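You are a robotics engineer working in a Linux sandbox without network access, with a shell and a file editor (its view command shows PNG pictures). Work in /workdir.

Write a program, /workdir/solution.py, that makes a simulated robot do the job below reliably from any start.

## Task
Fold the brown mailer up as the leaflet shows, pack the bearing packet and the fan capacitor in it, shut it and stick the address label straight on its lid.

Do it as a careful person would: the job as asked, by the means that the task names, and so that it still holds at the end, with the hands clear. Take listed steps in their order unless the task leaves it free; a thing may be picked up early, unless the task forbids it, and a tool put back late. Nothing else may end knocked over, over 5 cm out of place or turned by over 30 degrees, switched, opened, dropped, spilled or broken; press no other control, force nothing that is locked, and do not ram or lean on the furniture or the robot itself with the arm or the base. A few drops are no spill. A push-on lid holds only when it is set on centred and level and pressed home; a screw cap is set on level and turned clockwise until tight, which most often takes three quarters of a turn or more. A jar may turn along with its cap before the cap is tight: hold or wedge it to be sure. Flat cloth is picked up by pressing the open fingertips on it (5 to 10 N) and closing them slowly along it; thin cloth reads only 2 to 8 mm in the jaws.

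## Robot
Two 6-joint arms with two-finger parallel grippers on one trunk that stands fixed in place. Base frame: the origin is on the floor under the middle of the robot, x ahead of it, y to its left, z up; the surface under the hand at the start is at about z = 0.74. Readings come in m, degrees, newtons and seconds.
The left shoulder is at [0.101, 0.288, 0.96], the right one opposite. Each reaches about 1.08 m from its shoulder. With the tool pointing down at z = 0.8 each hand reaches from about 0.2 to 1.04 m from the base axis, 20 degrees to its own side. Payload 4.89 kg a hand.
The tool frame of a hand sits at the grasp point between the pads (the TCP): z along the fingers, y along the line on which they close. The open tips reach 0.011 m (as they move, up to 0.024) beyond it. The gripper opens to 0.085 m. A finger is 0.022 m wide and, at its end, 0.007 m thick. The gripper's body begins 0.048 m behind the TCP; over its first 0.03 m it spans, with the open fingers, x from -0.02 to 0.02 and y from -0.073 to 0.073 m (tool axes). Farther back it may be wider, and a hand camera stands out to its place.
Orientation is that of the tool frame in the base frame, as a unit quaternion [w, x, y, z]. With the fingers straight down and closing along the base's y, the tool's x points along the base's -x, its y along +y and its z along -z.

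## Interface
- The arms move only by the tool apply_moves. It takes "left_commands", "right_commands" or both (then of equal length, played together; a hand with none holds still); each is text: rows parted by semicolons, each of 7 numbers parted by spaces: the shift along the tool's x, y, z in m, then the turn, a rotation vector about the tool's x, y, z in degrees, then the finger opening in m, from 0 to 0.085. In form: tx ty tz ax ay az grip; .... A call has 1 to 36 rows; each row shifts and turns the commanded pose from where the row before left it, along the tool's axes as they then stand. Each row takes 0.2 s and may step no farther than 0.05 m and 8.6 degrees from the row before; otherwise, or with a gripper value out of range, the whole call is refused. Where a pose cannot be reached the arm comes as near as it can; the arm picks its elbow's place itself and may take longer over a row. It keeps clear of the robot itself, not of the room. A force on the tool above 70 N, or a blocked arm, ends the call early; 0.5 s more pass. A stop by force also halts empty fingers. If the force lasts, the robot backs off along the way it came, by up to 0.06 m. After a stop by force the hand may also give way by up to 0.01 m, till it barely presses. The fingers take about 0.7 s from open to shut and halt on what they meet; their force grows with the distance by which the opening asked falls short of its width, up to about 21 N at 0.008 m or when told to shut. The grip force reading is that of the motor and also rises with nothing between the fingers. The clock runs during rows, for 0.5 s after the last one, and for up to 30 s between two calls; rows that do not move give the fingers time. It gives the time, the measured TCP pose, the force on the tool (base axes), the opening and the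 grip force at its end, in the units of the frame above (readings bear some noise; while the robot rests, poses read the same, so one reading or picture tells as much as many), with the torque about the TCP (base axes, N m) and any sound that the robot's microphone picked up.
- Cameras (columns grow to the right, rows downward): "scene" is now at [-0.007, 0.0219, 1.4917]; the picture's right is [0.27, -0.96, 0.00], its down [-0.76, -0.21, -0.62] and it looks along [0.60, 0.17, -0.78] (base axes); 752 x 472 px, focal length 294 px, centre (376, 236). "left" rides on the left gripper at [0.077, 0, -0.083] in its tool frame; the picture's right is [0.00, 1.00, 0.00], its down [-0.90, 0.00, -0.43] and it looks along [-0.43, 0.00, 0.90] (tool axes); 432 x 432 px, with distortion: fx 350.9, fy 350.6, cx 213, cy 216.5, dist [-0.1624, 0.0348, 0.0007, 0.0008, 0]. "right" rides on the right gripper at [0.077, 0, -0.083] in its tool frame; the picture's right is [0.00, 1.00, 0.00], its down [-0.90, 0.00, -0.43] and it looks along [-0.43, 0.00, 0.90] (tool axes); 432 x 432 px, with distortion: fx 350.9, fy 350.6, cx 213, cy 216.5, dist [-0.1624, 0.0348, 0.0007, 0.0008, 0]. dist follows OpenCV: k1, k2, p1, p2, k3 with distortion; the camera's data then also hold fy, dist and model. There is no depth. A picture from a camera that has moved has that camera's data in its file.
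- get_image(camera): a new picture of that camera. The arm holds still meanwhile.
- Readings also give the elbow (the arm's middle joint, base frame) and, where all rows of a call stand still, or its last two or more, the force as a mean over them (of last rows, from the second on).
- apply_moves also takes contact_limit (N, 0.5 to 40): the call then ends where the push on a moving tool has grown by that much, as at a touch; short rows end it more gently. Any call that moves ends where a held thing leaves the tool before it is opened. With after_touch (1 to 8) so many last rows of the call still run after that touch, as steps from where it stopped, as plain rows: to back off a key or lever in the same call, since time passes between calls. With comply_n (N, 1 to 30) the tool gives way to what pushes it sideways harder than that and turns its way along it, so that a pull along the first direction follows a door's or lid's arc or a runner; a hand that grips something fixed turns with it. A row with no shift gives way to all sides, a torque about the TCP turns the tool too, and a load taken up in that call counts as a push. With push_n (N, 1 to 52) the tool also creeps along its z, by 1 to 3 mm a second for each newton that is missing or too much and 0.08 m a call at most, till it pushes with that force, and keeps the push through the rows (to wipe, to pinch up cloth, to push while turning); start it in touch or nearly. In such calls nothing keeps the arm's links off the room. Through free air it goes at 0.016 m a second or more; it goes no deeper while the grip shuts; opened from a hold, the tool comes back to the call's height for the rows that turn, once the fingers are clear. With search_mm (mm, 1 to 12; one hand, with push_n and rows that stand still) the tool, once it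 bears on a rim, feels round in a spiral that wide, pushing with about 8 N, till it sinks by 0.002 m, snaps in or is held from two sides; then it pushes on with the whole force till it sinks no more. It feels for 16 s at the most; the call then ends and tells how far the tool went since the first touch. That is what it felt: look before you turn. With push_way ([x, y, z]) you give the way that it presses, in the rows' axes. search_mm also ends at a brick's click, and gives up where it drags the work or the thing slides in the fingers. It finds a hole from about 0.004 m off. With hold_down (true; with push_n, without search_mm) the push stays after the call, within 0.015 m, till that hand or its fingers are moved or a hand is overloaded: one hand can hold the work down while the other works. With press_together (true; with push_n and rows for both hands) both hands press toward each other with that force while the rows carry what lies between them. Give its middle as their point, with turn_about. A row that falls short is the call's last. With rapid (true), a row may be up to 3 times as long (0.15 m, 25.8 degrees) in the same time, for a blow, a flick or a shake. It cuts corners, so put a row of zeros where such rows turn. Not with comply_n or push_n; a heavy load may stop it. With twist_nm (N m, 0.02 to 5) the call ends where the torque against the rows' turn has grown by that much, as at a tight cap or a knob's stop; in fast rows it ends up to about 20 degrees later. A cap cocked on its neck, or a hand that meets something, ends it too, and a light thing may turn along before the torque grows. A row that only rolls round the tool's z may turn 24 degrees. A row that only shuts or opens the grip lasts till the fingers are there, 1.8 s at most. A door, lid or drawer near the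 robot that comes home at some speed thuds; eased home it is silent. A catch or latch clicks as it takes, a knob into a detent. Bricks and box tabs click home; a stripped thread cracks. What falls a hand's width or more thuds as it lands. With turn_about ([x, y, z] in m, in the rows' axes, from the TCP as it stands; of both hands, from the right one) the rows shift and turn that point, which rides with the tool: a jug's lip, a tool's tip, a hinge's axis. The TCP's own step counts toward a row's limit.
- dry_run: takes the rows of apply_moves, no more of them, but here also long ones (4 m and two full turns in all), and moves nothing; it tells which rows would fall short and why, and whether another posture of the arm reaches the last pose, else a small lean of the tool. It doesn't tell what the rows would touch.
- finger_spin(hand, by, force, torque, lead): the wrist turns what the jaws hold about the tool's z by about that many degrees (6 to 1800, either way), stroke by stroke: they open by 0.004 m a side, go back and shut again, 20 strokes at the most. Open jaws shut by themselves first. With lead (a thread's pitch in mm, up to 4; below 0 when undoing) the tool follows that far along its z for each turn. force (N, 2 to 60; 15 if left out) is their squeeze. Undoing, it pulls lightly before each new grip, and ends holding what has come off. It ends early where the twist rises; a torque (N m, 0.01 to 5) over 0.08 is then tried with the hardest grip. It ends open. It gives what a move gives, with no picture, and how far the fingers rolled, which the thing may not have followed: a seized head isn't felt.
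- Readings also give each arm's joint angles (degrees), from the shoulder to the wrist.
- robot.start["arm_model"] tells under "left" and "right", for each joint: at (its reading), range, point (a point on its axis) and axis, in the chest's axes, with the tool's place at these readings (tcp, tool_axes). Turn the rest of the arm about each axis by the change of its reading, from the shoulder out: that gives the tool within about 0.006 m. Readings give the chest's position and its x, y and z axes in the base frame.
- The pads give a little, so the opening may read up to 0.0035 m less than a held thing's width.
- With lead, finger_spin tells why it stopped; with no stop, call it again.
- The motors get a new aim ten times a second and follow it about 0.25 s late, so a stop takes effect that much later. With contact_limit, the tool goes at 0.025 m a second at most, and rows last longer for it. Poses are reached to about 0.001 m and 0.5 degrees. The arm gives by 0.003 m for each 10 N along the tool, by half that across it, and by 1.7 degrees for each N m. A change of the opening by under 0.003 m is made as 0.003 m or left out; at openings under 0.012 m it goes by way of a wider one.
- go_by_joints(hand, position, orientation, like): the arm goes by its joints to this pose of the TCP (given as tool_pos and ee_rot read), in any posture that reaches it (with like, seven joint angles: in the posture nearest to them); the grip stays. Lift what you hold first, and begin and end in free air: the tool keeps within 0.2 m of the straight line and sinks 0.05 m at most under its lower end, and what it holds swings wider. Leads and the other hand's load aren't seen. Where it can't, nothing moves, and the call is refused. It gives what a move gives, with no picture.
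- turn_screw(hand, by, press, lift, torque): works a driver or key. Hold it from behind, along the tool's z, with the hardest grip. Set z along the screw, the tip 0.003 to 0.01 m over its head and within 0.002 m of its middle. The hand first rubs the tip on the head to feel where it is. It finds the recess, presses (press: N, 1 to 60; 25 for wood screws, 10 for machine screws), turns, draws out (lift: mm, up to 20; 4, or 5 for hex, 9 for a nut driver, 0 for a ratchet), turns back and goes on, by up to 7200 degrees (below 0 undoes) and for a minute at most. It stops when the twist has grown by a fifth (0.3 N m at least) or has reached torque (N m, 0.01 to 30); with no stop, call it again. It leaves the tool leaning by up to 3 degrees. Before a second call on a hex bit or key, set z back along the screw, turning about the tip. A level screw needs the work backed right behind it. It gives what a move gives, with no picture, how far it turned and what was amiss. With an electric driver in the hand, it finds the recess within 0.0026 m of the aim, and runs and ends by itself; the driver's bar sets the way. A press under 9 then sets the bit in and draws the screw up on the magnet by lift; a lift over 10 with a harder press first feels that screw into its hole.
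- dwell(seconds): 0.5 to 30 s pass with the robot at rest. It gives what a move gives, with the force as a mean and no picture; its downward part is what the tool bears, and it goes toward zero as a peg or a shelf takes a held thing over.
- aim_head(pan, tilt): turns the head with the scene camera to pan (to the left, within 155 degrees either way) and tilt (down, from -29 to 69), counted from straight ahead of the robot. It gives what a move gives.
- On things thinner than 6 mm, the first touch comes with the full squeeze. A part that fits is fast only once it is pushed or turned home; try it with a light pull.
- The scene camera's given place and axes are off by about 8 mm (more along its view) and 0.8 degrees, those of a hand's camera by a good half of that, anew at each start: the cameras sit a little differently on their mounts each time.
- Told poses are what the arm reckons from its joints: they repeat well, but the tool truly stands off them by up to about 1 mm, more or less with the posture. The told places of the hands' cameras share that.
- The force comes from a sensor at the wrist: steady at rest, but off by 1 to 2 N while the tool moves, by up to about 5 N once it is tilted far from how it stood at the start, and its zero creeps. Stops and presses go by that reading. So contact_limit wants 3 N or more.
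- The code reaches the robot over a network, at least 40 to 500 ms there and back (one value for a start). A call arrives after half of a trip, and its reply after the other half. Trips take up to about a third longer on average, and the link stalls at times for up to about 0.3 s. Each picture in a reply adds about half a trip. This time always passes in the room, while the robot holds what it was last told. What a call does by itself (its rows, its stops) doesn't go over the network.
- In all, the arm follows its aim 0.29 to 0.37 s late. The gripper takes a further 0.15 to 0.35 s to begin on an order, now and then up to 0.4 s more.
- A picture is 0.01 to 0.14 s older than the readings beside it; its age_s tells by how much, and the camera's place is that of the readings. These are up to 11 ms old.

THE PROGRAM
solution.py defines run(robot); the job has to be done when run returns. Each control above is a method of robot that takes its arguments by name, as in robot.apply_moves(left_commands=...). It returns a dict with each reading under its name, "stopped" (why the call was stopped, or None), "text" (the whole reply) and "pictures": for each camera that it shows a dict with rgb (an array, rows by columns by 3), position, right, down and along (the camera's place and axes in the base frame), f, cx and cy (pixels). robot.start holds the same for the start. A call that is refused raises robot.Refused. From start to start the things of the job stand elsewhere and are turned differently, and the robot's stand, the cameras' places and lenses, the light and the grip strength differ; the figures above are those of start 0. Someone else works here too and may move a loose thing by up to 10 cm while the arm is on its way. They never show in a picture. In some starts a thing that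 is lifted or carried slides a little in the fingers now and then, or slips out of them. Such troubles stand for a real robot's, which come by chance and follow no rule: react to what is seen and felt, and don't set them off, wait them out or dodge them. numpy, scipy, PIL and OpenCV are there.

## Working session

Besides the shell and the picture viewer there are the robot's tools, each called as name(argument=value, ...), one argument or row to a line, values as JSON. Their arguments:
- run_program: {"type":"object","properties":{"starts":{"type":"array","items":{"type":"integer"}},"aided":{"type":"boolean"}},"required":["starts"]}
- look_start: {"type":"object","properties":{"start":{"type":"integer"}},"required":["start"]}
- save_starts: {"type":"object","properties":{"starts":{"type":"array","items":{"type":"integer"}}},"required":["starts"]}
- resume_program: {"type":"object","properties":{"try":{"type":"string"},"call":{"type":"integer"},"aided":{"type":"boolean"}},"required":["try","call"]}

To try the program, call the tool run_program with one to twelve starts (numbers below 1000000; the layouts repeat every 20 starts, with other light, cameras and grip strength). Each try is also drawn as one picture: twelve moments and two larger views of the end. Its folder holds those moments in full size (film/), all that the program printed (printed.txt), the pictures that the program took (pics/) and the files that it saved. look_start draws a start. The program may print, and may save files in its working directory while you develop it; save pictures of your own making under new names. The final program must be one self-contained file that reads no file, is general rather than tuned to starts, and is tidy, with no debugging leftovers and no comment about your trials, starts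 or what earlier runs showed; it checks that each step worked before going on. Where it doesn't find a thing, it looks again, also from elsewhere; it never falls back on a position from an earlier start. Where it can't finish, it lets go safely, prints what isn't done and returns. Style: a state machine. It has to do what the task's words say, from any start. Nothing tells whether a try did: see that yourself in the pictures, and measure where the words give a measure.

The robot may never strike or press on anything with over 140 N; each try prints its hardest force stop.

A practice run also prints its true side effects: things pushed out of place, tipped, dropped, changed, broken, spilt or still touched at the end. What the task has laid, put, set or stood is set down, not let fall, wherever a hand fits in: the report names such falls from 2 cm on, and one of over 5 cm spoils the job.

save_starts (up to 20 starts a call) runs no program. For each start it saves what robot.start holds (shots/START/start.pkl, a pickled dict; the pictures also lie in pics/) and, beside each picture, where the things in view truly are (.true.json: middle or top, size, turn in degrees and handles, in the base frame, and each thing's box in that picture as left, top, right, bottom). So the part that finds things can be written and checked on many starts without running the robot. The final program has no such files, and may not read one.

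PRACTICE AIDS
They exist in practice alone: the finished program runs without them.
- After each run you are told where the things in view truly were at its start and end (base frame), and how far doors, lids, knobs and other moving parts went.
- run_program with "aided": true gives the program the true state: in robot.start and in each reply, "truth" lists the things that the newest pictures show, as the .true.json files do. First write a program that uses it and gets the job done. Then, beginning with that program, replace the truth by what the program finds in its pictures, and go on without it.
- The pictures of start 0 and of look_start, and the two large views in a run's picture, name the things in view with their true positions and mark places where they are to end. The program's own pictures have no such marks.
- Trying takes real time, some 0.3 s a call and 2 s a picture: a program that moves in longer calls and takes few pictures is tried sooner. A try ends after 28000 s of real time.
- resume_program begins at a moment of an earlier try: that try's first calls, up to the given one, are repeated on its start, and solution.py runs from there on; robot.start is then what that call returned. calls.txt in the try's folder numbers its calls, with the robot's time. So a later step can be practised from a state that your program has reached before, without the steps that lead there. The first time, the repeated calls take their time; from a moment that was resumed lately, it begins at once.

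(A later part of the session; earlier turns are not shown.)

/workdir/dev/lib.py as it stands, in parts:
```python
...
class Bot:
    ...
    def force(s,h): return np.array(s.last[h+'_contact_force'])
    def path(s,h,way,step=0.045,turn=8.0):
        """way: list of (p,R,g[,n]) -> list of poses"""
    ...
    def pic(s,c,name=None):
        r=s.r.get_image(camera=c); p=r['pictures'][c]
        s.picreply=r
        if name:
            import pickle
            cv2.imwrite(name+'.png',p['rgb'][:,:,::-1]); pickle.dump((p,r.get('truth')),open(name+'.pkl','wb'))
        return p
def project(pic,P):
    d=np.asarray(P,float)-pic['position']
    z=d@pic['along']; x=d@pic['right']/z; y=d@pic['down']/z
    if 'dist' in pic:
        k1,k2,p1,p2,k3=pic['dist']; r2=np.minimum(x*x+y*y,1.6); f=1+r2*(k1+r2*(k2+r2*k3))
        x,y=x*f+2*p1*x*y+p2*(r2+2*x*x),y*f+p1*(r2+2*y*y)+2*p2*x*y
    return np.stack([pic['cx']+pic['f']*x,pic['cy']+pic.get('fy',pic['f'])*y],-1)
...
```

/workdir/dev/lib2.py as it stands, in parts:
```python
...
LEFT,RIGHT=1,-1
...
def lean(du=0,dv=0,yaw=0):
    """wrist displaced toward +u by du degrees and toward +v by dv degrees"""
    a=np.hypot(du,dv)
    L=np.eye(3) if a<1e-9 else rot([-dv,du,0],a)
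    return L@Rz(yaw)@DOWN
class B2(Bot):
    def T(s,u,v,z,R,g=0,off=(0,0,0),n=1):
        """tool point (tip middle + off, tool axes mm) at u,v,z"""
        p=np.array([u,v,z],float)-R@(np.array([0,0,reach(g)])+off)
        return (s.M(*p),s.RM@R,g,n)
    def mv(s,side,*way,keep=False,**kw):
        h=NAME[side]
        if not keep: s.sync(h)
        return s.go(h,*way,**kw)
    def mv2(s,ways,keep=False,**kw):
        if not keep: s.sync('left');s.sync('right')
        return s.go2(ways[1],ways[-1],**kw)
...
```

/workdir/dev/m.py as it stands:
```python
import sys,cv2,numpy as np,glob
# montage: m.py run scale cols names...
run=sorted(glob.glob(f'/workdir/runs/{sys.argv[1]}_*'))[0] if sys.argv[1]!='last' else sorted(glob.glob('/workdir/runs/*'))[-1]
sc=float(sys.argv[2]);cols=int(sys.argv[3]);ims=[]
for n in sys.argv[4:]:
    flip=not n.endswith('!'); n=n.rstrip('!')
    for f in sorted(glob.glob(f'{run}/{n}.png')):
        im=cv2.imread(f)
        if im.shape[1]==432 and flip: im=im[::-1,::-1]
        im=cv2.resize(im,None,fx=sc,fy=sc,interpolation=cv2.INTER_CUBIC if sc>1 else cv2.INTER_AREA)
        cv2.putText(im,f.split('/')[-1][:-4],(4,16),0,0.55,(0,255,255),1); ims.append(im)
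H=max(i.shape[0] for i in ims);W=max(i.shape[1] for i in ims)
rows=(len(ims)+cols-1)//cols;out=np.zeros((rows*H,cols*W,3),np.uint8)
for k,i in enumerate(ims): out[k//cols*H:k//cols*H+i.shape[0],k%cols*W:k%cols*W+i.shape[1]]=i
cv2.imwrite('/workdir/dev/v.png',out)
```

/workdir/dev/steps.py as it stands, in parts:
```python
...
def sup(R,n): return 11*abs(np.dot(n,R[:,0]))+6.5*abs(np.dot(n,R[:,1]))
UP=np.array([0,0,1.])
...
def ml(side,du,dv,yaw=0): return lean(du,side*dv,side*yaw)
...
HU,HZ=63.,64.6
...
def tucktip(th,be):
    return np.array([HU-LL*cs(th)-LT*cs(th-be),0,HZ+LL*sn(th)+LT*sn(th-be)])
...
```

resume_program(
  try="029_start0",
  call=172,
  aided=true,
)

```text
start 0: the program ran to its end; ended at 407 s after 17 calls; force stops 0; side effects: spares box back is still touched; spares box flap is still touched; picture: runs/031_start0/film.png
truly, at the start (base frame, m): brown mailer middle [0.49, 0.082, 0.741], turned -89.0 degrees; bearing packet middle [0.679, 0.474, 0.749], turned 154.0 degrees; brown mailer inside top [0.494, 0.082, 0.743], turned -89.0 degrees; fan capacitor middle [0.579, 0.408, 0.749], turned 7.0 degrees; address label middle [0.745, -0.123, 0.81], turned -117.0 degrees; brown mailer right lid wing middle [0.677, -0.027, 0.741], turned to 0.0 degrees (shut 90.0, open 0.0); brown mailer right back ear middle [0.583, -0.04, 0.741], turned to 0.0 degrees (shut 90.0, open 0.0); brown mailer left inner wall middle [0.489, 0.281, 0.741], turned to 0.0 degrees (shut 90.0, open 0.0); label feeder middle [0.794, -0.147, 0.792], turned -117.0 degrees; brown mailer right wall top middle [0.492, -0.083, 0.741], turned to 0.0 degrees (shut 90.0, open 0.0); brown mailer right outer wall middle [0.492, -0.048, 0.741], turned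 to 0.0 degrees (shut 90.0, open 0.0); brown mailer lid middle [0.675, 0.083, 0.741], turned to -0.0 degrees (shut 90.0, open 0.0); brown mailer right inner wall middle [0.492, -0.118, 0.741], turned to 0.0 degrees (shut 90.0, open 0.0); brown mailer left wall top middle [0.489, 0.246, 0.741], turned to 0.0 degrees (shut 90.0, open 0.0); brown mailer back wall middle [0.584, 0.083, 0.741], turned to -0.0 degrees (shut 90.0, open 0.0); brown mailer tuck flap middle [0.763, 0.084, 0.741], turned to -0.0 degrees (shut 90.0, open 0.0)
truly, at the end (base frame, m): brown mailer middle [0.529, 0.047, 0.742], turned -91.0 degrees; bearing packet middle [0.679, 0.474, 0.749], turned 154.0 degrees; fan capacitor middle [0.579, 0.408, 0.749], turned 7.0 degrees; address label middle [0.745, -0.123, 0.81], turned -117.0 degrees; brown mailer tuck flap middle [0.441, 0.048, 0.808], turned to 1.9 degrees (shut 90.0, open 0.0); brown mailer back wall middle [0.59, 0.046, 0.773], turned to 91.2 degrees (shut 90.0, open 0.0); brown mailer front wall middle [0.467, 0.048, 0.773], turned to 89.5 degrees (shut 90.0, open 0.0); brown mailer lid middle [0.529, 0.047, 0.806], turned to 87.0 degrees (shut 90.0, open 0.0); brown mailer left lid wing middle [0.529, 0.134, 0.783], turned to 88.9 degrees (shut 90.0, open 0.0); brown mailer left wall top middle [0.531, 0.142, 0.805], turned to 84.4 degrees (shut 90.0, open 0.0); brown mailer left front ear middle [0.496, 0.142, 0.772], turned to 89.5 degrees (shut 90.0, open 0.0); brown mailer left inner wall middle [0.53, 0.138, 0.774], turned to 94.9 degrees (shut 90.0, open 0.0); brown mailer right wall top middle [0.527, -0.049, 0.805], turned to 85.5 degrees (shut 90.0, open 0.0); brown mailer right lid wing middle [0.526, -0.041, 0.783],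 turned to 88.9 degrees (shut 90.0, open 0.0); brown mailer left outer wall middle [0.531, 0.145, 0.773], turned to 89.6 degrees (shut 90.0, open 0.0); brown mailer right inner wall middle [0.527, -0.045, 0.774], turned to 93.8 degrees (shut 90.0, open 0.0)
truly, parts that move: brown mailer right lid wing turns from 90 (shut) to 0 (open) degrees: 0 at the start, 0 to 88.9 on the way, 88.9 at the end; brown mailer right back ear turns from 90 (shut) to 0 (open) degrees: 0 at the start, 0 to 0 on the way, 0 at the end; brown mailer left inner wall turns from 90 (shut) to 0 (open) degrees: 0 at the start, 0 to 95 on the way, 94.9 at the end; brown mailer right wall top turns from 90 (shut) to 0 (open) degrees: 0 at the start, 0 to 85.5 on the way, 85.5 at the end; brown mailer right outer wall turns from 90 (shut) to 0 (open) degrees: 0 at the start, 0 to 89.6 on the way, 89.6 at the end; brown mailer lid turns from 90 (shut) to 0 (open) degrees: -0 at the start, -0 to 87 on the way, 87 at the end; brown mailer right inner wall turns from 90 (shut) to 0 (open) degrees: 0 at the start, 0 to 93.9 on the way, 93.8 at the end; brown mailer left wall top turns from 90 (shut) to 0 (open) degrees: 0 at the start, 0 to 84.4 on the way, 84.4 at the end
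```

```bash
cd /workdir; dev/l; grep -c 'out of reach' $(ls -d runs/* | tail -1)/texts.txt; python3 dev/m.py last 0.8 2 s0 s1
```

```text
[384] in l:83.3,16.8,69.6 F=1.3,3.6,-3.0 r:-49.6,0.2,259.6 F=-2.8,1.5,-1.6 w=40.1 | F=89 B=91 lid=36 Lo=90 Lt=84 Li=95 Ro=90 Rt=86 Ri=94 eLF=90 wL=87 wR=87 @[0.527,0.047,0.741]-91.0t0
[386] at r:-17.8,-0.0,229.3 F=-3.3,2.8,-1.5 w=40.1
[388] 50,3 r:-47.6,0.2,210.2 F=-2.4,2.2,-2.9 w=40.1 | lid=38 tuck=2 @[0.526,0.047,0.749]-91.0t7
[390] 42,4 r:-70.8,0.5,190.5 F=-2.1,1.3,-1.2 w=40.1 | lid=42 @[0.525,0.047,0.757]-91.0t15
[392] 36,5 r:-83.9,0.5,175.0 F=-1.6,1.6,-0.8 w=40.1 | lid=49 @[0.524,0.047,0.76]-91.0t17
[394] 39,22 r:-87.7,1.0,167.4 F=-1.1,1.3,-0.4 w=40.1 | lid=54 @[0.525,0.047,0.758]-91.0t15
[395] 41,35 r:-89.3,0.8,158.6 F=-1.9,1.8,0.0 w=40.1 | lid=58 @[0.525,0.047,0.756]-91.0t13
[396] 42,48 r:-88.9,0.5,148.4 F=-1.0,1.6,1.2 w=40.1 | lid=63 @[0.526,0.047,0.753]-91.0t10
[398] 42,60 r:-87.3,0.1,135.6 F=-0.8,0.3,1.2 w=40.1 | lid=69 @[0.527,0.047,0.749]-91.0t7
[399] 42,75 r:-81.7,0.5,121.5 F=-0.5,0.1,0.5 w=40.1 | lid=76 wL=89 wR=89 @[0.527,0.047,0.741]-91.0t0
[401] 41,90 r:-74.0,0.4,106.4 F=-1.5,0.3,1.7 w=40.1 | lid=81 @[0.529,0.047,0.741]-91.0t0
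[402] 40,100 r:-66.8,0.0,97.5 F=-0.5,-0.3,1.3 w=40.1 | lid=85
[403] 39,108 r:-60.8,0.4,92.6 F=-0.7,-0.6,1.6 w=40.1 | lid=87 @[0.529,0.047,0.742]-91.0t0
[407] dw l:83.4,16.8,69.8 F=1.3,3.5,-3.4 r:-60.8,0.4,92.4 F=-0.9,-0.2,1.3 w=40.1
0
```

```bash
cd /workdir; cat > solution.py <<'E'
import sys,re; sys.path.insert(0,'/workdir/dev')
from steps import *
def run(robot):
    b=B2(robot);T=b.T
    b.tp();b.g={'left':0.014,'right':0.014}
    S=(1,-1);W=wingpose;G=0.04
    b.mv2({s:[W(b,s,145,91,0.014,a=160),T(-80,s*170,200,ml(s,-25,15))] for s in S})
    RH=lean(25,45,0);k=63.1+sup(RH,[1,0,0])
    def on(th,be,du,d=16,gap=0):
        return T(*tucktip(th,be),lean(du,0),G,off=(-11-gap,0,-d))
    b.mv2({1:[T(20,190,200,lean(10,30)),T(110,100,130,RH),T(k+15,0,54,RH),T(k,0,54,RH,n=4)],-1:[T(-110,-60,260,lean(10,0),G),on(54,0,62,gap=40),on(54,0,62,gap=12)]},tag='in')
    F0=b.force('right');c=b.RM@[-cs(54),0,sn(54)]
    for gap in np.arange(9,-10,-1.5):
        b.mv(RIGHT,on(54,0,62,gap=gap),keep=True,tag=f'gap{gap}')
        if (b.force('right')-F0)@c>5: break
    for th,be,du in((48,3,56),(42,4,50),(37,6,44),(39,22,38),(41,35,32),(42,48,26),(42,60,20),(42,75,12),(41,90,4),(40,100,0),(39,108,-3)):
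        b.mv(RIGHT,on(th,be,du,gap=gap*max(0,1-be/90)-0.5),step=0.005,keep=True,tag=f'{th},{be}')
        if be==6: b.pic('scene','s0')
    b.pic('scene','s1');b.dw(3)
E
```

```text
(no output)
```

resume_program(
  try="029_start0",
  call=172,
  aided=true,
)

```text
start 0: the program ran to its end; ended at 412 s after 24 calls; force stops 0; side effects: spares box back is still touched; spares box flap is still touched; picture: runs/032_start0/film.png
truly, at the start (base frame, m): brown mailer middle [0.49, 0.082, 0.741], turned -89.0 degrees; bearing packet middle [0.679, 0.474, 0.749], turned 154.0 degrees; brown mailer inside top [0.494, 0.082, 0.743], turned -89.0 degrees; fan capacitor middle [0.579, 0.408, 0.749], turned 7.0 degrees; address label middle [0.745, -0.123, 0.81], turned -117.0 degrees; brown mailer right lid wing middle [0.677, -0.027, 0.741], turned to 0.0 degrees (shut 90.0, open 0.0); brown mailer right back ear middle [0.583, -0.04, 0.741], turned to 0.0 degrees (shut 90.0, open 0.0); brown mailer left inner wall middle [0.489, 0.281, 0.741], turned to 0.0 degrees (shut 90.0, open 0.0); label feeder middle [0.794, -0.147, 0.792], turned -117.0 degrees; brown mailer right wall top middle [0.492, -0.083, 0.741], turned to 0.0 degrees (shut 90.0, open 0.0); brown mailer right outer wall middle [0.492, -0.048, 0.741], turned to 0.0 degrees (shut 90.0, open 0.0); brown mailer lid middle [0.675, 0.083, 0.741], turned to -0.0 degrees (shut 90.0, open 0.0); brown mailer right inner wall middle [0.492, -0.118, 0.741], turned to 0.0 degrees (shut 90.0, open 0.0); brown mailer left wall top middle [0.489, 0.246, 0.741], turned to 0.0 degrees (shut 90.0, open 0.0); brown mailer back wall middle [0.584, 0.083, 0.741], turned to -0.0 degrees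 (shut 90.0, open 0.0); brown mailer tuck flap middle [0.763, 0.084, 0.741], turned to -0.0 degrees (shut 90.0, open 0.0)
truly, at the end (base frame, m): brown mailer middle [0.529, 0.046, 0.741], turned -91.0 degrees; bearing packet middle [0.679, 0.474, 0.749], turned 154.0 degrees; brown mailer inside top [0.533, 0.046, 0.743], turned -91.0 degrees; fan capacitor middle [0.579, 0.408, 0.749], turned 7.0 degrees; address label middle [0.745, -0.123, 0.81], turned -117.0 degrees; brown mailer tuck flap middle [0.489, 0.047, 0.857], turned to 108.7 degrees (shut 90.0, open 0.0); brown mailer back wall middle [0.59, 0.046, 0.773], turned to 90.4 degrees (shut 90.0, open 0.0); brown mailer front wall middle [0.467, 0.047, 0.773], turned to 89.5 degrees (shut 90.0, open 0.0); brown mailer lid middle [0.545, 0.046, 0.844], turned to 48.4 degrees (shut 90.0, open 0.0); brown mailer left lid wing middle [0.53, 0.134, 0.827], turned to 88.0 degrees (shut 90.0, open 0.0); brown mailer right lid wing middle [0.528, -0.041, 0.827], turned to 88.0 degrees (shut 90.0, open 0.0); brown mailer left wall top middle [0.53, 0.142, 0.805], turned to 84.4 degrees (shut 90.0, open 0.0); brown mailer left inner wall middle [0.53, 0.138, 0.774], turned to 95.0 degrees (shut 90.0, open 0.0); brown mailer left front ear middle [0.496, 0.142, 0.772], turned to 89.5 degrees (shut 90.0, open 0.0); brown mailer right front ear middle [0.493, -0.048, 0.772], turned to 89.5 degrees (shut 90.0, open 0.0); brown mailer right wall top middle [0.528, -0.049, 0.805], turned to 85.5 degrees (shut 90.0, open 0.0)
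truly, parts that move: brown mailer right lid wing turns from 90 (shut) to 0 (open) degrees: 0 at the start, 0 to 88.3 on the way, 88 at the end; brown mailer right back ear turns from 90 (shut) to 0 (open) degrees: 0 at the start, 0 to 0 on the way, 0 at the end; brown mailer left inner wall turns from 90 (shut) to 0 (open) degrees: 0 at the start, 0 to 95 on the way, 95 at the end; brown mailer right wall top turns from 90 (shut) to 0 (open) degrees: 0 at the start, 0 to 85.5 on the way, 85.5 at the end; brown mailer right outer wall turns from 90 (shut) to 0 (open) degrees: 0 at the start, 0 to 89.6 on the way, 89.6 at the end; brown mailer lid turns from 90 (shut) to 0 (open) degrees: -0 at the start, -0 to 59.6 on the way, 48.4 at the end; brown mailer right inner wall turns from 90 (shut) to 0 (open) degrees: 0 at the start, 0 to 93.9 on the way, 93.9 at the end; brown mailer left wall top turns from 90 (shut) to 0 (open) degrees: 0 at the start, 0 to 84.4 on the way, 84.4 at the end
```

```bash
cd /workdir; dev/l
```

```text
[384] in l:83.4,17.0,68.8 F=1.4,3.2,-3.0 r:-45.4,0.8,230.1 F=-2.8,2.1,-1.5 w=40.1 | F=89 B=91 lid=36 Lo=90 Lt=84 Li=95 Ro=90 Rt=86 Ri=94 eLF=90 wL=87 wR=87 @[0.527,0.047,0.741]-91.0t0
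[385] gap9.0 r:-43.7,0.1,227.1 F=-3.3,2.8,-1.8 w=40.1
[386] gap7.5 r:-42.8,0.6,226.2 F=-2.4,2.3,-2.7 w=40.1
[387] gap6.0 r:-41.9,0.8,224.8 F=-2.6,1.6,-2.4 w=40.1
[388] gap4.5 r:-41.6,0.9,222.9 F=-2.6,2.3,-2.0 w=40.1
[389] gap3.0 r:-40.8,1.1,222.0 F=-2.3,2.4,-2.7 w=40.1
[390] gap1.5 r:-40.8,1.1,220.8 F=-2.9,2.4,-2.2 w=40.1
[391] gap0.0 r:-40.5,1.1,220.5 F=-5.6,4.3,2.0 w=40.1 | tuck=2 @[0.527,0.047,0.742]-91.0t0
[392] gap-1.5 r:-39.6,0.8,219.9 F=-6.7,3.2,3.6 w=40.1 | @[0.527,0.047,0.743]-91.0t1
[394] 48,3 r:-57.9,0.8,205.6 F=-6.5,2.5,4.6 w=40.1 | lid=44 tuck=4 @[0.528,0.047,0.742]-91.0t1
[395] 42,4 r:-72.2,0.7,191.9 F=-6.3,1.9,3.5 w=40.1 | lid=49 @[0.528,0.047,0.742]-91.0t0
[397] 37,6 r:-83.9,0.3,177.9 F=-6.2,1.9,3.2 w=40.1 | lid=54 tuck=6 @[0.529,0.046,0.741]-91.0t0
[399] 39,22 r:-89.7,1.4,168.6 e=-3.2,1.4,1.4 F=-10.5,1.5,5.2 w=39.4 | lid=58 tuck=8 @[0.529,0.047,0.742]-91.0t0
[400] 41,35 r:-91.1,1.0,162.4 e=-3.8,1.0,2.7 F=-14.6,1.6,7.4 w=39.4 | lid=60 tuck=14 @[0.53,0.047,0.744]-91.0t2
[401] 42,48 r:-90.1,0.4,150.1 e=-2.9,0.4,1.0 F=-7.5,0.3,3.0 w=39.4 | lid=52 tuck=44 @[0.53,0.047,0.742]-91.0t1
[402] 42,60 r:-88.1,0.4,137.6 e=-2.1,0.4,0.5 F=-5.2,1.2,1.8 w=40.1 | lid=50 tuck=60 @[0.529,0.047,0.742]-91.0t0
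[404] 42,75 r:-82.7,0.4,123.6 F=-4.5,0.3,1.1 w=40.1 | tuck=76 @[0.529,0.047,0.741]-91.0t0
[406] 41,90 r:-74.8,0.5,109.0 F=-3.1,-0.7,1.8 w=40.1 | tuck=92
[407] 40,100 r:-68.1,0.5,100.0 F=-3.0,0.7,1.5 w=40.1 | tuck=101
[408] 39,108 r:-61.5,0.5,93.7 F=-2.8,0.3,0.9 w=40.1 | lid=48 tuck=109
[412] dw l:84.1,17.3,69.1 F=3.0,4.2,-2.9 r:-61.6,0.4,93.7 F=-2.9,0.0,1.0 w=40.1 | @[0.529,0.046,0.741]-91.0t0
```

```bash
cd /workdir; cp solution.py dev/tuck032.py
tail -1 runs/032*/calls.txt
cat > solution.py <<'E'
import sys,re; sys.path.insert(0,'/workdir/dev')
from steps import *
def run(robot):
    b=B2(robot);T=b.T
    b.tp();b.g={'left':0,'right':0.04}
    S=(1,-1);G=0.04
    R=lean(-10,0)
    b.mv(RIGHT,T(-55,0,70,R,G,off=(-11,0,0),n=4),T(-55,0,64,R,G,off=(-11,0,0),n=4),tag='rim')
    b.mv(RIGHT,(None,None,None,5),push_n=15,push_way=[float(x) for x in R.T@-UP],hold_down=True,keep=True,tag='hold')
    RL=lean(25,15,-90)
    def top(th,gap=0,a=80):
        n=np.array([sn(th),0,cs(th)])
        return T(*(np.array([HU-a*cs(th),40,HZ+a*sn(th)])+n*(1.5+gap+sup(RL,n))),RL)
    b.mv(LEFT,T(110,40,130,lean(25,35,-20)),top(50,25),top(45),tag='over')
    for th in(35,28,22,16,12): b.mv(LEFT,top(th),step=0.005,keep=True,tag=f'th{th}')
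    b.pic('scene','s0')
    b.mv(RIGHT,T(-68,0,72,R,G,off=(-11,0,0),n=4),T(-100,-40,140,R,G),tag='away')
    for th in(8,4,1,-1,-3): b.mv(LEFT,top(th),step=0.003,keep=True,tag=f'th{th}')
    b.dw(5)
    for th in(0,3,8,15,30): b.mv(LEFT,top(th),step=0.005,keep=True,tag=f'th{th}')
    b.mv2({s:[b.T(0,s*220,220,lean())] for s in(1,-1)})
    b.pic('scene','s1');b.dw(20)
E
```

```text
196 412.0 s dwell
```

resume_program(
  try="032_start0",
  call=196,
  aided=true,
)

```text
start 0: the program ran to its end; ended at 469 s after 24 calls; force stops 0; side effects: none; picture: runs/033_start0/film.png
truly, at the start (base frame, m): brown mailer middle [0.49, 0.082, 0.741], turned -89.0 degrees; bearing packet middle [0.679, 0.474, 0.749], turned 154.0 degrees; brown mailer inside top [0.494, 0.082, 0.743], turned -89.0 degrees; fan capacitor middle [0.579, 0.408, 0.749], turned 7.0 degrees; address label middle [0.745, -0.123, 0.81], turned -117.0 degrees; brown mailer right lid wing middle [0.677, -0.027, 0.741], turned to 0.0 degrees (shut 90.0, open 0.0); brown mailer right back ear middle [0.583, -0.04, 0.741], turned to 0.0 degrees (shut 90.0, open 0.0); brown mailer left inner wall middle [0.489, 0.281, 0.741], turned to 0.0 degrees (shut 90.0, open 0.0); label feeder middle [0.794, -0.147, 0.792], turned -117.0 degrees; brown mailer right wall top middle [0.492, -0.083, 0.741], turned to 0.0 degrees (shut 90.0, open 0.0); brown mailer right outer wall middle [0.492, -0.048, 0.741], turned to 0.0 degrees (shut 90.0, open 0.0); brown mailer lid middle [0.675, 0.083, 0.741], turned to -0.0 degrees (shut 90.0, open 0.0); brown mailer right inner wall middle [0.492, -0.118, 0.741], turned to 0.0 degrees (shut 90.0, open 0.0); brown mailer left wall top middle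 [0.489, 0.246, 0.741], turned to 0.0 degrees (shut 90.0, open 0.0); brown mailer back wall middle [0.584, 0.083, 0.741], turned to -0.0 degrees (shut 90.0, open 0.0); brown mailer tuck flap middle [0.763, 0.084, 0.741], turned to -0.0 degrees (shut 90.0, open 0.0)
truly, at the end (base frame, m): brown mailer middle [0.529, 0.047, 0.741], turned -91.0 degrees; bearing packet middle [0.679, 0.474, 0.749], turned 154.0 degrees; fan capacitor middle [0.579, 0.408, 0.749], turned 7.0 degrees; address label middle [0.745, -0.123, 0.81], turned -117.0 degrees; brown mailer left wall top middle [0.53, 0.142, 0.805], turned to 84.4 degrees (shut 90.0, open 0.0); brown mailer right wall top middle [0.527, -0.049, 0.805], turned to 85.5 degrees (shut 90.0, open 0.0); brown mailer left lid wing middle [0.529, 0.134, 0.781], turned to 89.0 degrees (shut 90.0, open 0.0); brown mailer right lid wing middle [0.527, -0.041, 0.781], turned to 89.0 degrees (shut 90.0, open 0.0); brown mailer left outer wall middle [0.53, 0.145, 0.773], turned to 89.6 degrees (shut 90.0, open 0.0); brown mailer right outer wall middle [0.527, -0.052, 0.773], turned to 89.6 degrees (shut 90.0, open 0.0); brown mailer left inner wall middle [0.53, 0.138, 0.774], turned to 94.9 degrees (shut 90.0, open 0.0); brown mailer right inner wall middle [0.527, -0.045, 0.774], turned to 93.9 degrees (shut 90.0, open 0.0); brown mailer left front ear middle [0.495, 0.142, 0.772], turned to 89.5 degrees (shut 90.0, open 0.0); brown mailer lid middle [0.529, 0.047, 0.805], turned to 88.4 degrees (shut 90.0, open 0.0); brown mailer tuck flap middle [0.47, 0.047, 0.777], turned to 91.2 degrees (shut 90.0, open 0.0); brown mailer back wall middle [0.589, 0.046, 0.773], turned to 91.2 degrees (shut 90.0, open 0.0)
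truly, parts that move: brown mailer right lid wing turns from 90 (shut) to 0 (open) degrees: 0 at the start, 0 to 89 on the way, 89 at the end; brown mailer right back ear turns from 90 (shut) to 0 (open) degrees: 0 at the start, 0 to 0 on the way, 0 at the end; brown mailer left inner wall turns from 90 (shut) to 0 (open) degrees: 0 at the start, 0 to 95 on the way, 94.9 at the end; brown mailer right wall top turns from 90 (shut) to 0 (open) degrees: 0 at the start, 0 to 85.5 on the way, 85.5 at the end; brown mailer right outer wall turns from 90 (shut) to 0 (open) degrees: 0 at the start, 0 to 89.6 on the way, 89.6 at the end; brown mailer lid turns from 90 (shut) to 0 (open) degrees: -0 at the start, -0 to 88.4 on the way, 88.4 at the end; brown mailer right inner wall turns from 90 (shut) to 0 (open) degrees: 0 at the start, 0 to 93.9 on the way, 93.9 at the end; brown mailer left wall top turns from 90 (shut) to 0 (open) degrees: 0 at the start, 0 to 84.4 on the way, 84.4 at the end
```

```bash
cd /workdir; dev/l;  python3 dev/m.py last 1.3 1 s1
```

```text
[414] rim r:-70.0,0.5,85.8 F=-3.2,-1.9,5.0 w=40.1 | F=90 B=90 lid=48 tuck=99 Lo=90 Lt=84 Li=95 Ro=90 Rt=86 Ri=94 eLF=90 wL=88 wR=88 @[0.529,0.046,0.741]-91.0t0
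[416] hold r:-69.9,0.5,85.0 F=-3.4,-1.0,16.3 w=41.5 | @[0.529,0.046,0.742]-91.0t0
[420] over l:19.8,46.0,147.0 F=1.1,0.8,-0.8 | @[0.529,0.046,0.741]-91.0t0
[421] th35 l:13.9,45.9,141.0 e=3.3,-0.1,5.0 F=8.9,-1.7,8.5 | @[0.529,0.046,0.742]-91.0t0
[422] th28 l:6.1,46.0,131.3 e=1.5,-0.1,3.9 F=5.7,-0.7,6.0 | lid=56 tuck=107 @[0.529,0.047,0.742]-91.0t0
[424] th22 l:1.3,46.1,122.6 e=0.6,0.1,2.6 F=2.9,1.4,3.8 | lid=63 tuck=109 @[0.529,0.047,0.741]-91.0t0
[425] th16 l:-1.6,46.1,116.0 e=0.7,0.0,3.1 F=3.0,0.5,5.0 | lid=68
[426] th12 l:-3.3,46.1,111.2 e=0.6,0.1,3.2 F=3.0,0.2,5.8 | lid=72
[428] away r:-88.2,-10.7,105.1 e=15.7,29.3,-57.2 F=0.1,-0.2,0.6 w=40.1 STOP left | F=88 tuck=101
[429] th8 l:-4.6,46.2,106.1 e=0.6,0.2,3.1 F=0.5,1.5,3.7 | lid=76
[430] th4 l:-5.5,46.2,101.1 e=0.7,0.1,3.2 F=0.8,1.4,3.1 | lid=80 tuck=98
[432] th1 l:-6.2,45.9,97.0 e=0.5,-0.2,3.0 F=0.8,0.7,2.1 | lid=84 tuck=95
[433] th-1 l:-6.4,46.0,94.0 e=0.6,-0.1,2.6 F=1.1,0.5,2.9 | lid=86
[434] th-3 l:-6.8,46.1,91.4 e=0.3,0.0,2.6 F=1.4,-0.1,3.0 | lid=88 tuck=92
[439] dw l:-6.7,46.1,91.0 e=0.4,0.0,2.2 F=1.4,0.4,2.2 r:-88.3,-10.6,105.0 F=-0.0,0.1,0.3 w=40.1
[440] th0 l:-6.8,46.2,94.5 F=1.0,0.2,-1.2
[441] th3 l:-6.7,46.1,98.2 F=0.5,0.3,-0.9
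[442] th8 l:-4.8,46.6,104.6 F=0.9,0.6,-1.1
[444] th15 l:-3.1,46.4,113.5 F=0.5,0.2,-0.9
[445] th30 l:6.4,46.1,131.9 e=0.2,0.0,2.0 F=0.5,0.7,-0.8
[469] dw l:0.1,220.2,243.2 F=0.2,-0.6,0.2 r:-0.4,-220.3,243.1 F=-0.7,-0.1,0.1
```

View /workdir/dev/v.png

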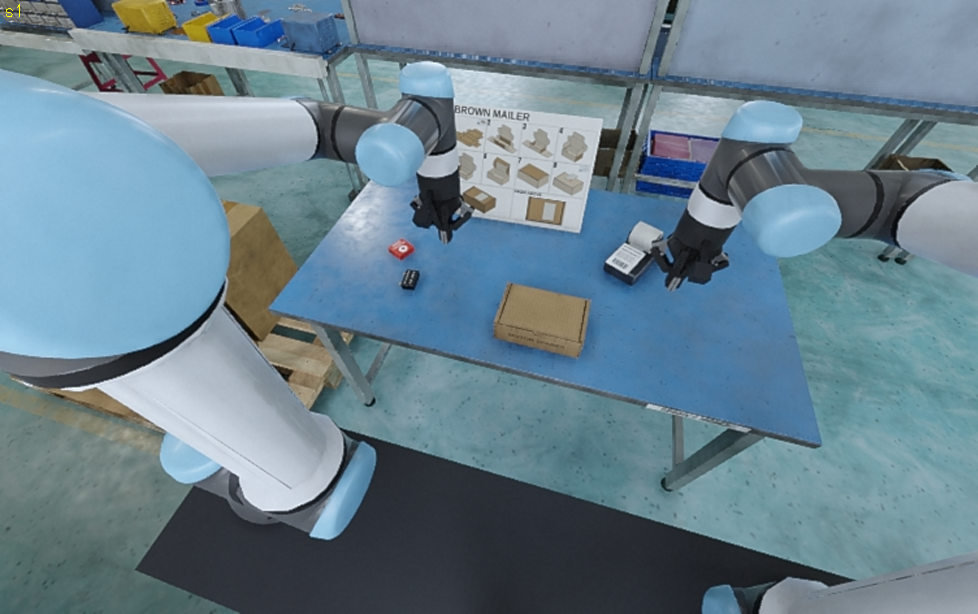

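```bash
cd /workdir; cp solution.py dev/shut033.py
tail -1 runs/033*/calls.txt
cat > solution.py <<'E'
import sys,re; sys.path.insert(0,'/workdir/dev')
from steps import *
def run(robot):
    b=B2(robot);T=b.T
    b.g={'left':0,'right':0}
    b.C=np.array([0.745,-0.123,0.74]);b.RM=Rz(-27)
    b.mv(RIGHT,T(-10,0,200,lean(),0.085),T(0,0,150,lean(25.5),0.085))
    b.pic('right','h0')
    b.mv(RIGHT,T(-30,-20,150,lean(0,-10,90),0.085),T(-10,-90,100,lean(0,-45,90),0.085))
    b.pic('right','h1')
    b.mv(RIGHT,T(-10,-120,70,lean(0,-70,-0+90),0.085))
    b.pic('right','h2')
    b.mv(RIGHT,T(-10,-120,170,lean(0,-45,90),0.085),T(-90,-20,150,lean(0,0,0),0.085),T(-100,0,90,lean(-45,0,0),0.085))
    b.pic('right','h3')
    b.dw(0.5)
    log([t for t in b.last['truth'] if 'label' in t['name']])
E
```

```text
220 469.3 s dwell
```

resume_program(
  try="033_start0",
  call=220,
  aided=true,
)

```text
start 0: the program ran to its end; ended at 486 s after 9 calls; force stops 0; side effects: none; picture: runs/034_start0/film.png
truly, at the start (base frame, m): brown mailer middle [0.49, 0.082, 0.741], turned -89.0 degrees; bearing packet middle [0.679, 0.474, 0.749], turned 154.0 degrees; brown mailer inside top [0.494, 0.082, 0.743], turned -89.0 degrees; fan capacitor middle [0.579, 0.408, 0.749], turned 7.0 degrees; address label middle [0.745, -0.123, 0.81], turned -117.0 degrees; brown mailer right lid wing middle [0.677, -0.027, 0.741], turned to 0.0 degrees (shut 90.0, open 0.0); brown mailer right back ear middle [0.583, -0.04, 0.741], turned to 0.0 degrees (shut 90.0, open 0.0); brown mailer left inner wall middle [0.489, 0.281, 0.741], turned to 0.0 degrees (shut 90.0, open 0.0); label feeder middle [0.794, -0.147, 0.792], turned -117.0 degrees; brown mailer right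 wall top middle [0.492, -0.083, 0.741], turned to 0.0 degrees (shut 90.0, open 0.0); brown mailer right outer wall middle [0.492, -0.048, 0.741], turned to 0.0 degrees (shut 90.0, open 0.0); brown mailer lid middle [0.675, 0.083, 0.741], turned to -0.0 degrees (shut 90.0, open 0.0); brown mailer right inner wall middle [0.492, -0.118, 0.741], turned to 0.0 degrees (shut 90.0, open 0.0); brown mailer left wall top middle [0.489, 0.246, 0.741], turned to 0.0 degrees (shut 90.0, open 0.0); brown mailer back wall middle [0.584, 0.083, 0.741], turned to -0.0 degrees (shut 90.0, open 0.0); brown mailer tuck flap middle [0.763, 0.084, 0.741], turned to -0.0 degrees (shut 90.0, open 0.0)
truly, at the end (base frame, m): bearing packet middle [0.679, 0.474, 0.749], turned 154.0 degrees; fan capacitor middle [0.579, 0.408, 0.749], turned 7.0 degrees; address label middle [0.745, -0.123, 0.81], turned -117.0 degrees; brown mailer right wall top middle [0.527, -0.049, 0.805], turned to 85.5 degrees (shut 90.0, open 0.0); brown mailer right lid wing middle [0.527, -0.041, 0.781], turned to 89.0 degrees (shut 90.0, open 0.0); brown mailer right outer wall middle [0.527, -0.052, 0.773], turned to 89.6 degrees (shut 90.0, open 0.0); brown mailer right inner wall middle [0.527, -0.045, 0.774], turned to 93.9 degrees (shut 90.0, open 0.0); brown mailer back wall middle [0.589, 0.046, 0.773], turned to 91.2 degrees (shut 90.0, open 0.0); brown mailer lid middle [0.529, 0.047, 0.805], turned to 88.4 degrees (shut 90.0, open 0.0); label feeder middle [0.794, -0.147, 0.792], turned -117.0 degrees; brown mailer left wall top middle [0.53, 0.142, 0.805], turned to 84.4 degrees (shut 90.0, open 0.0); brown mailer tuck flap middle [0.47, 0.047, 0.777], turned to 91.2 degrees (shut 90.0, open 0.0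); brown mailer front wall middle [0.467, 0.047, 0.773], turned to 89.1 degrees (shut 90.0, open 0.0); brown mailer left inner wall middle [0.53, 0.138, 0.774], turned to 94.9 degrees (shut 90.0, open 0.0); leaflet middle [0.977, 0.214, 0.873], turned -88.0 degrees
truly, parts that move: brown mailer right lid wing turns from 90 (shut) to 0 (open) degrees: 0 at the start, 0 to 89 on the way, 89 at the end; brown mailer right back ear turns from 90 (shut) to 0 (open) degrees: 0 at the start, 0 to 89.6 on the way, 89.6 at the end; brown mailer left inner wall turns from 90 (shut) to 0 (open) degrees: 0 at the start, 0 to 95 on the way, 94.9 at the end; brown mailer right wall top turns from 90 (shut) to 0 (open) degrees: 0 at the start, 0 to 85.5 on the way, 85.5 at the end; brown mailer right outer wall turns from 90 (shut) to 0 (open) degrees: 0 at the start, 0 to 89.6 on the way, 89.6 at the end; brown mailer lid turns from 90 (shut) to 0 (open) degrees: -0 at the start, -0 to 88.4 on the way, 88.4 at the end; brown mailer right inner wall turns from 90 (shut) to 0 (open) degrees: 0 at the start, 0 to 93.9 on the way, 93.9 at the end; brown mailer left wall top turns from 90 (shut) to 0 (open) degrees: 0 at the start, 0 to 84.4 on the way, 84.4 at the end
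```

```bash
cd /workdir; dev/l;  python3 dev/m.py last 1.2 2 h0 h1 h2 h3
```

```text
[486] dw l:-365.7,250.5,243.2 F=-0.2,-0.3,0.3 r:-108.0,-1.4,99.5 F=2.1,-2.0,1.8 w=85.3 | F=89 B=91 lid=88 tuck=91 Lt=84 Ro=90 Rt=86 Ri=94 wL=89 wR=89 @[0.529,0.047,0.741]-91.0t0
[{'name': 'address label', 'centre': [0.745, -0.123, 0.81], 'size': [0.06, 0.09, 0.0], 'yaw': -117.0, 'tilt': 0, 'foot_top_z': [0.809, 0.811]}, {'name': 'label feeder', 'centre': [0.794, -0.147, 0.792], 'size': [0.09, 0.15, 0.104], 'yaw': -117.0, 'tilt': 0, 'foot_top_z': [0.74, 0.844]}]
```

View /workdir/dev/v.png

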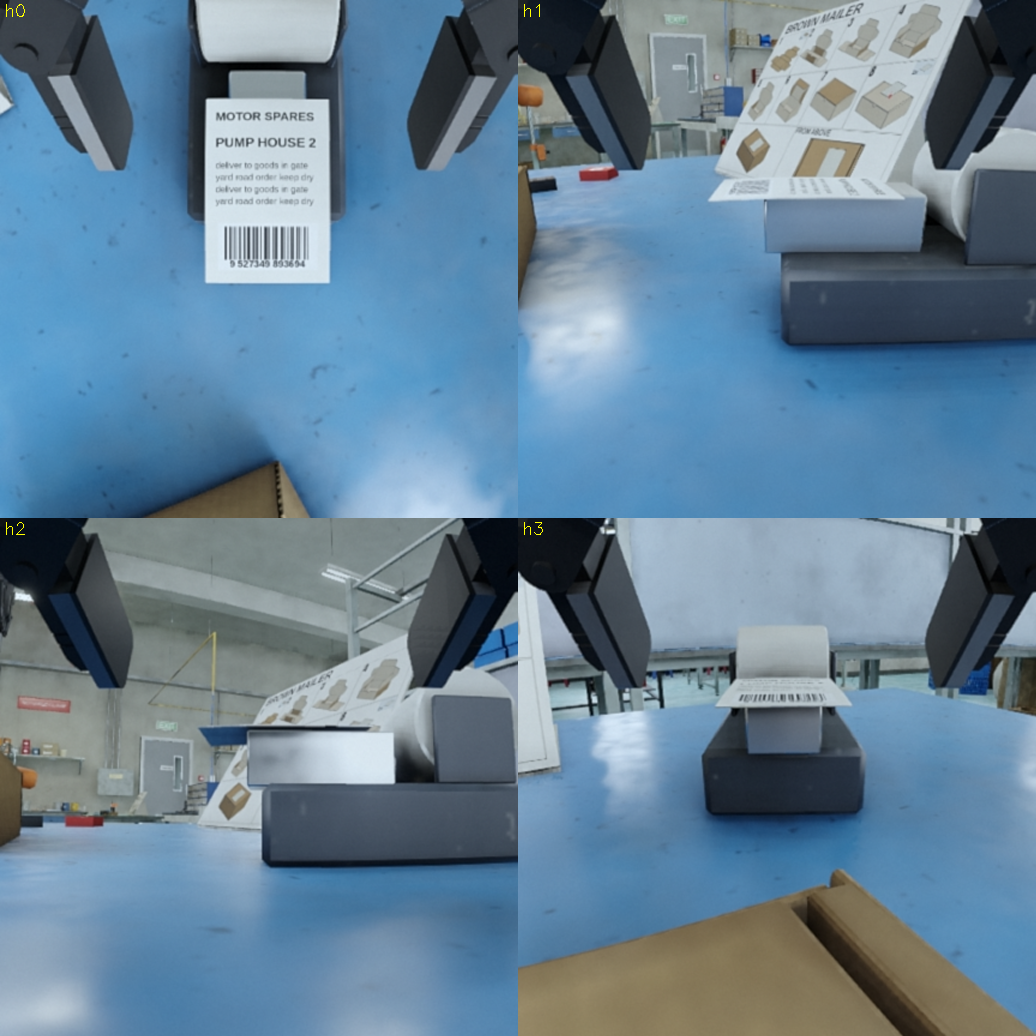

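```bash
cd /workdir
ls shots/3/pics; python3 - <<'E'
import json,glob,cv2,numpy as np,pickle,sys
sys.path.insert(0,'dev')
from lib import *
ims=[]
for s in range(20):
    st=pickle.load(open(f'shots/{s}/start.pkl','rb'));pic=st['pictures']['scene']
    T=[]
    for f in glob.glob(f'shots/{s}/pics/*.true.json'):
        t=json.load(open(f)); T+= t if isinstance(t,list) else t.get('things',[])
    L=[t for t in T if t['name']=='leaflet']
    if not L: print(s,'none',end='; ');continue
    l=L[0];print(s,l['centre'],l['size'],l['yaw'],l.get('tilt'))
    c=project(pic,np.array(l['centre']));x,y=int(c[0]),int(c[1])
    im=cv2.copyMakeBorder(pic['rgb'],80,80,80,80,0)[y+80-20:y+80+55,x+80-60:x+80+65,::-1]
    ims.append(cv2.resize(im,None,fx=2.2,fy=2.2,interpolation=cv2.INTER_CUBIC))
while len(ims)%4: ims.append(ims[0]*0)
cv2.imwrite('dev/v.png',np.vstack([np.hstack(ims[i:i+4]) for i in range(0,len(ims),4)]))
E
```

```text
000_left.json
000_left.png
000_left.true.json
000_right.json
000_right.png
000_right.true.json
000_scene.json
000_scene.png
000_scene.true.json
0 none; 1 none; 2 none; 3 none; 4 none; 5 none; 6 none; 7 none; 8 none; 9 none; 10 none; 11 none; 12 none; 13 none; 14 none; 15 none; 16 none; 17 none; 18 none; 19 none; Traceback (most recent call last):
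  File "<stdin>", line 17, in <module>
    return _nx.concatenate(arrs, 0, dtype=dtype, casting=casting)
           ~~~~~~~~~~~~~~~^^^^^^^^^^^^^^^^^^^^^^^^^^^^^^^^^^^^^^^
ValueError: need at least one array to concatenate
```

```bash
cd /workdir; python3 - <<'E'
import json,glob,cv2,numpy as np,pickle,sys
sys.path.insert(0,'dev')
from lib import *
print(open('shots/3/pics/000_scene.true.json').read()[:700])
ims=[]
for s in range(20):
    st=pickle.load(open(f'shots/{s}/start.pkl','rb'));pic=st['pictures']['scene']
    im=pic['rgb'][:,:,::-1]
    hsv=cv2.cvtColor(np.ascontiguousarray(im),cv2.COLOR_BGR2HSV)
    ims.append(cv2.resize(im[40:230,240:560],None,fx=0.95,fy=0.95,interpolation=cv2.INTER_AREA))
cv2.imwrite('dev/v.png',np.vstack([np.hstack(ims[i:i+4]) for i in range(0,len(ims),4)]))
E
```

```text
{"time_s": 0.0, "things": [{"name": "brown mailer", "centre": [0.717, 0.12, 0.741], "size": [0.196, 0.123, 0.003], "yaw": -171.0, "tilt": 0, "foot_top_z": [0.74, 0.743], "box": [360, 203, 400, 246]}, {"name": "bearing packet", "centre": [0.726, 0.363, 0.749], "size": [0.052, 0.052, 0.018], "yaw": 16.0, "tilt": 0, "foot_top_z": [0.74, 0.758], "box": [302, 204, 319, 220]}, {"name": "brown mailer inside", "top": [0.718, 0.116, 0.743], "size": [0.152, 0.096], "yaw": -171.0}, {"name": "fan capacitor", "centre": [0.606, 0.441, 0.749], "size": [0.056, 0.041, 0.019], "yaw": -56.0, "tilt": 0, "foot_top_z": [0.74, 0.759], "box": [267, 228, 287, 244]}, {"name": "address label", "centre": [0.562, -0.246
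```

View /workdir/dev/v.png

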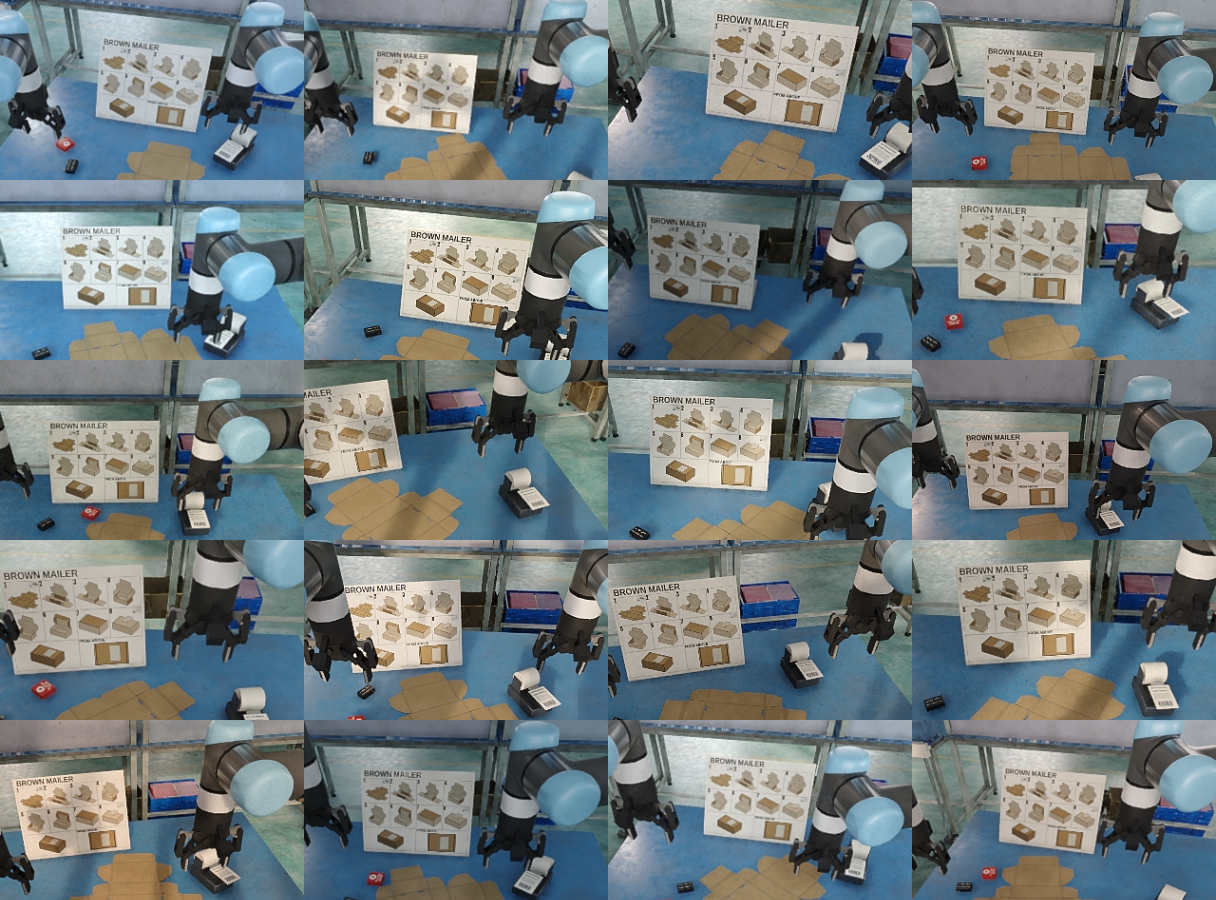

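```bash
cd /workdir; cat > solution.py <<'E'
import sys,re; sys.path.insert(0,'/workdir/dev')
from steps import *
def lab(b):
    log('   ',[(t['centre'],t['size'],t['yaw'],t['tilt'],t.get('foot_top_z')) for t in b.last['truth'] if 'address' in t['name']])
def run(robot):
    b=B2(robot);T=b.T
    b.g={'left':0,'right':0}
    b.C=np.array([0.745,-0.123,0.74]);b.RM=Rz(-27)
    R=lean(-60,0,90)
    b.mv2({-1:[T(-90,0,220,lean(-20,0,45),0.034),T(-90,0,130,R,0.034)],1:[(np.array([0.70,0.10,0.93]),lean(0,35,-60),0.085)]},tag='pre')
    log(b.dry(RIGHT,T(-60,0,70,R,0.034),T(-29,0,70,R,0.034))[:300])
    b.mv(RIGHT,T(-62,0,70,R,0.034),T(-29,0,70,R,0.034,n=8),tag='in')
    b.pic('right','h0');b.pic('left','l0');lab(b)
    b.mv(RIGHT,*[T(-29,0,70,R,g,n=2) for g in(0.028,0.022,0.016,0.01,0,0,0)],keep=True,tag='shut')
    b.pic('right','h1');lab(b)
    b.mv(RIGHT,T(-29,0,80,R,n=5),keep=True,tag='lift');b.pic('right','h2');lab(b)
    b.mv(RIGHT,T(-35,0,110,R,n=10),keep=True,tag='lift');b.pic('right','h3');lab(b)
    b.mv(RIGHT,T(-60,0,160,R,n=10),keep=True,tag='lift');b.pic('right','h4');b.pic('left','l1');lab(b)
E
```

```text
(no output)
```

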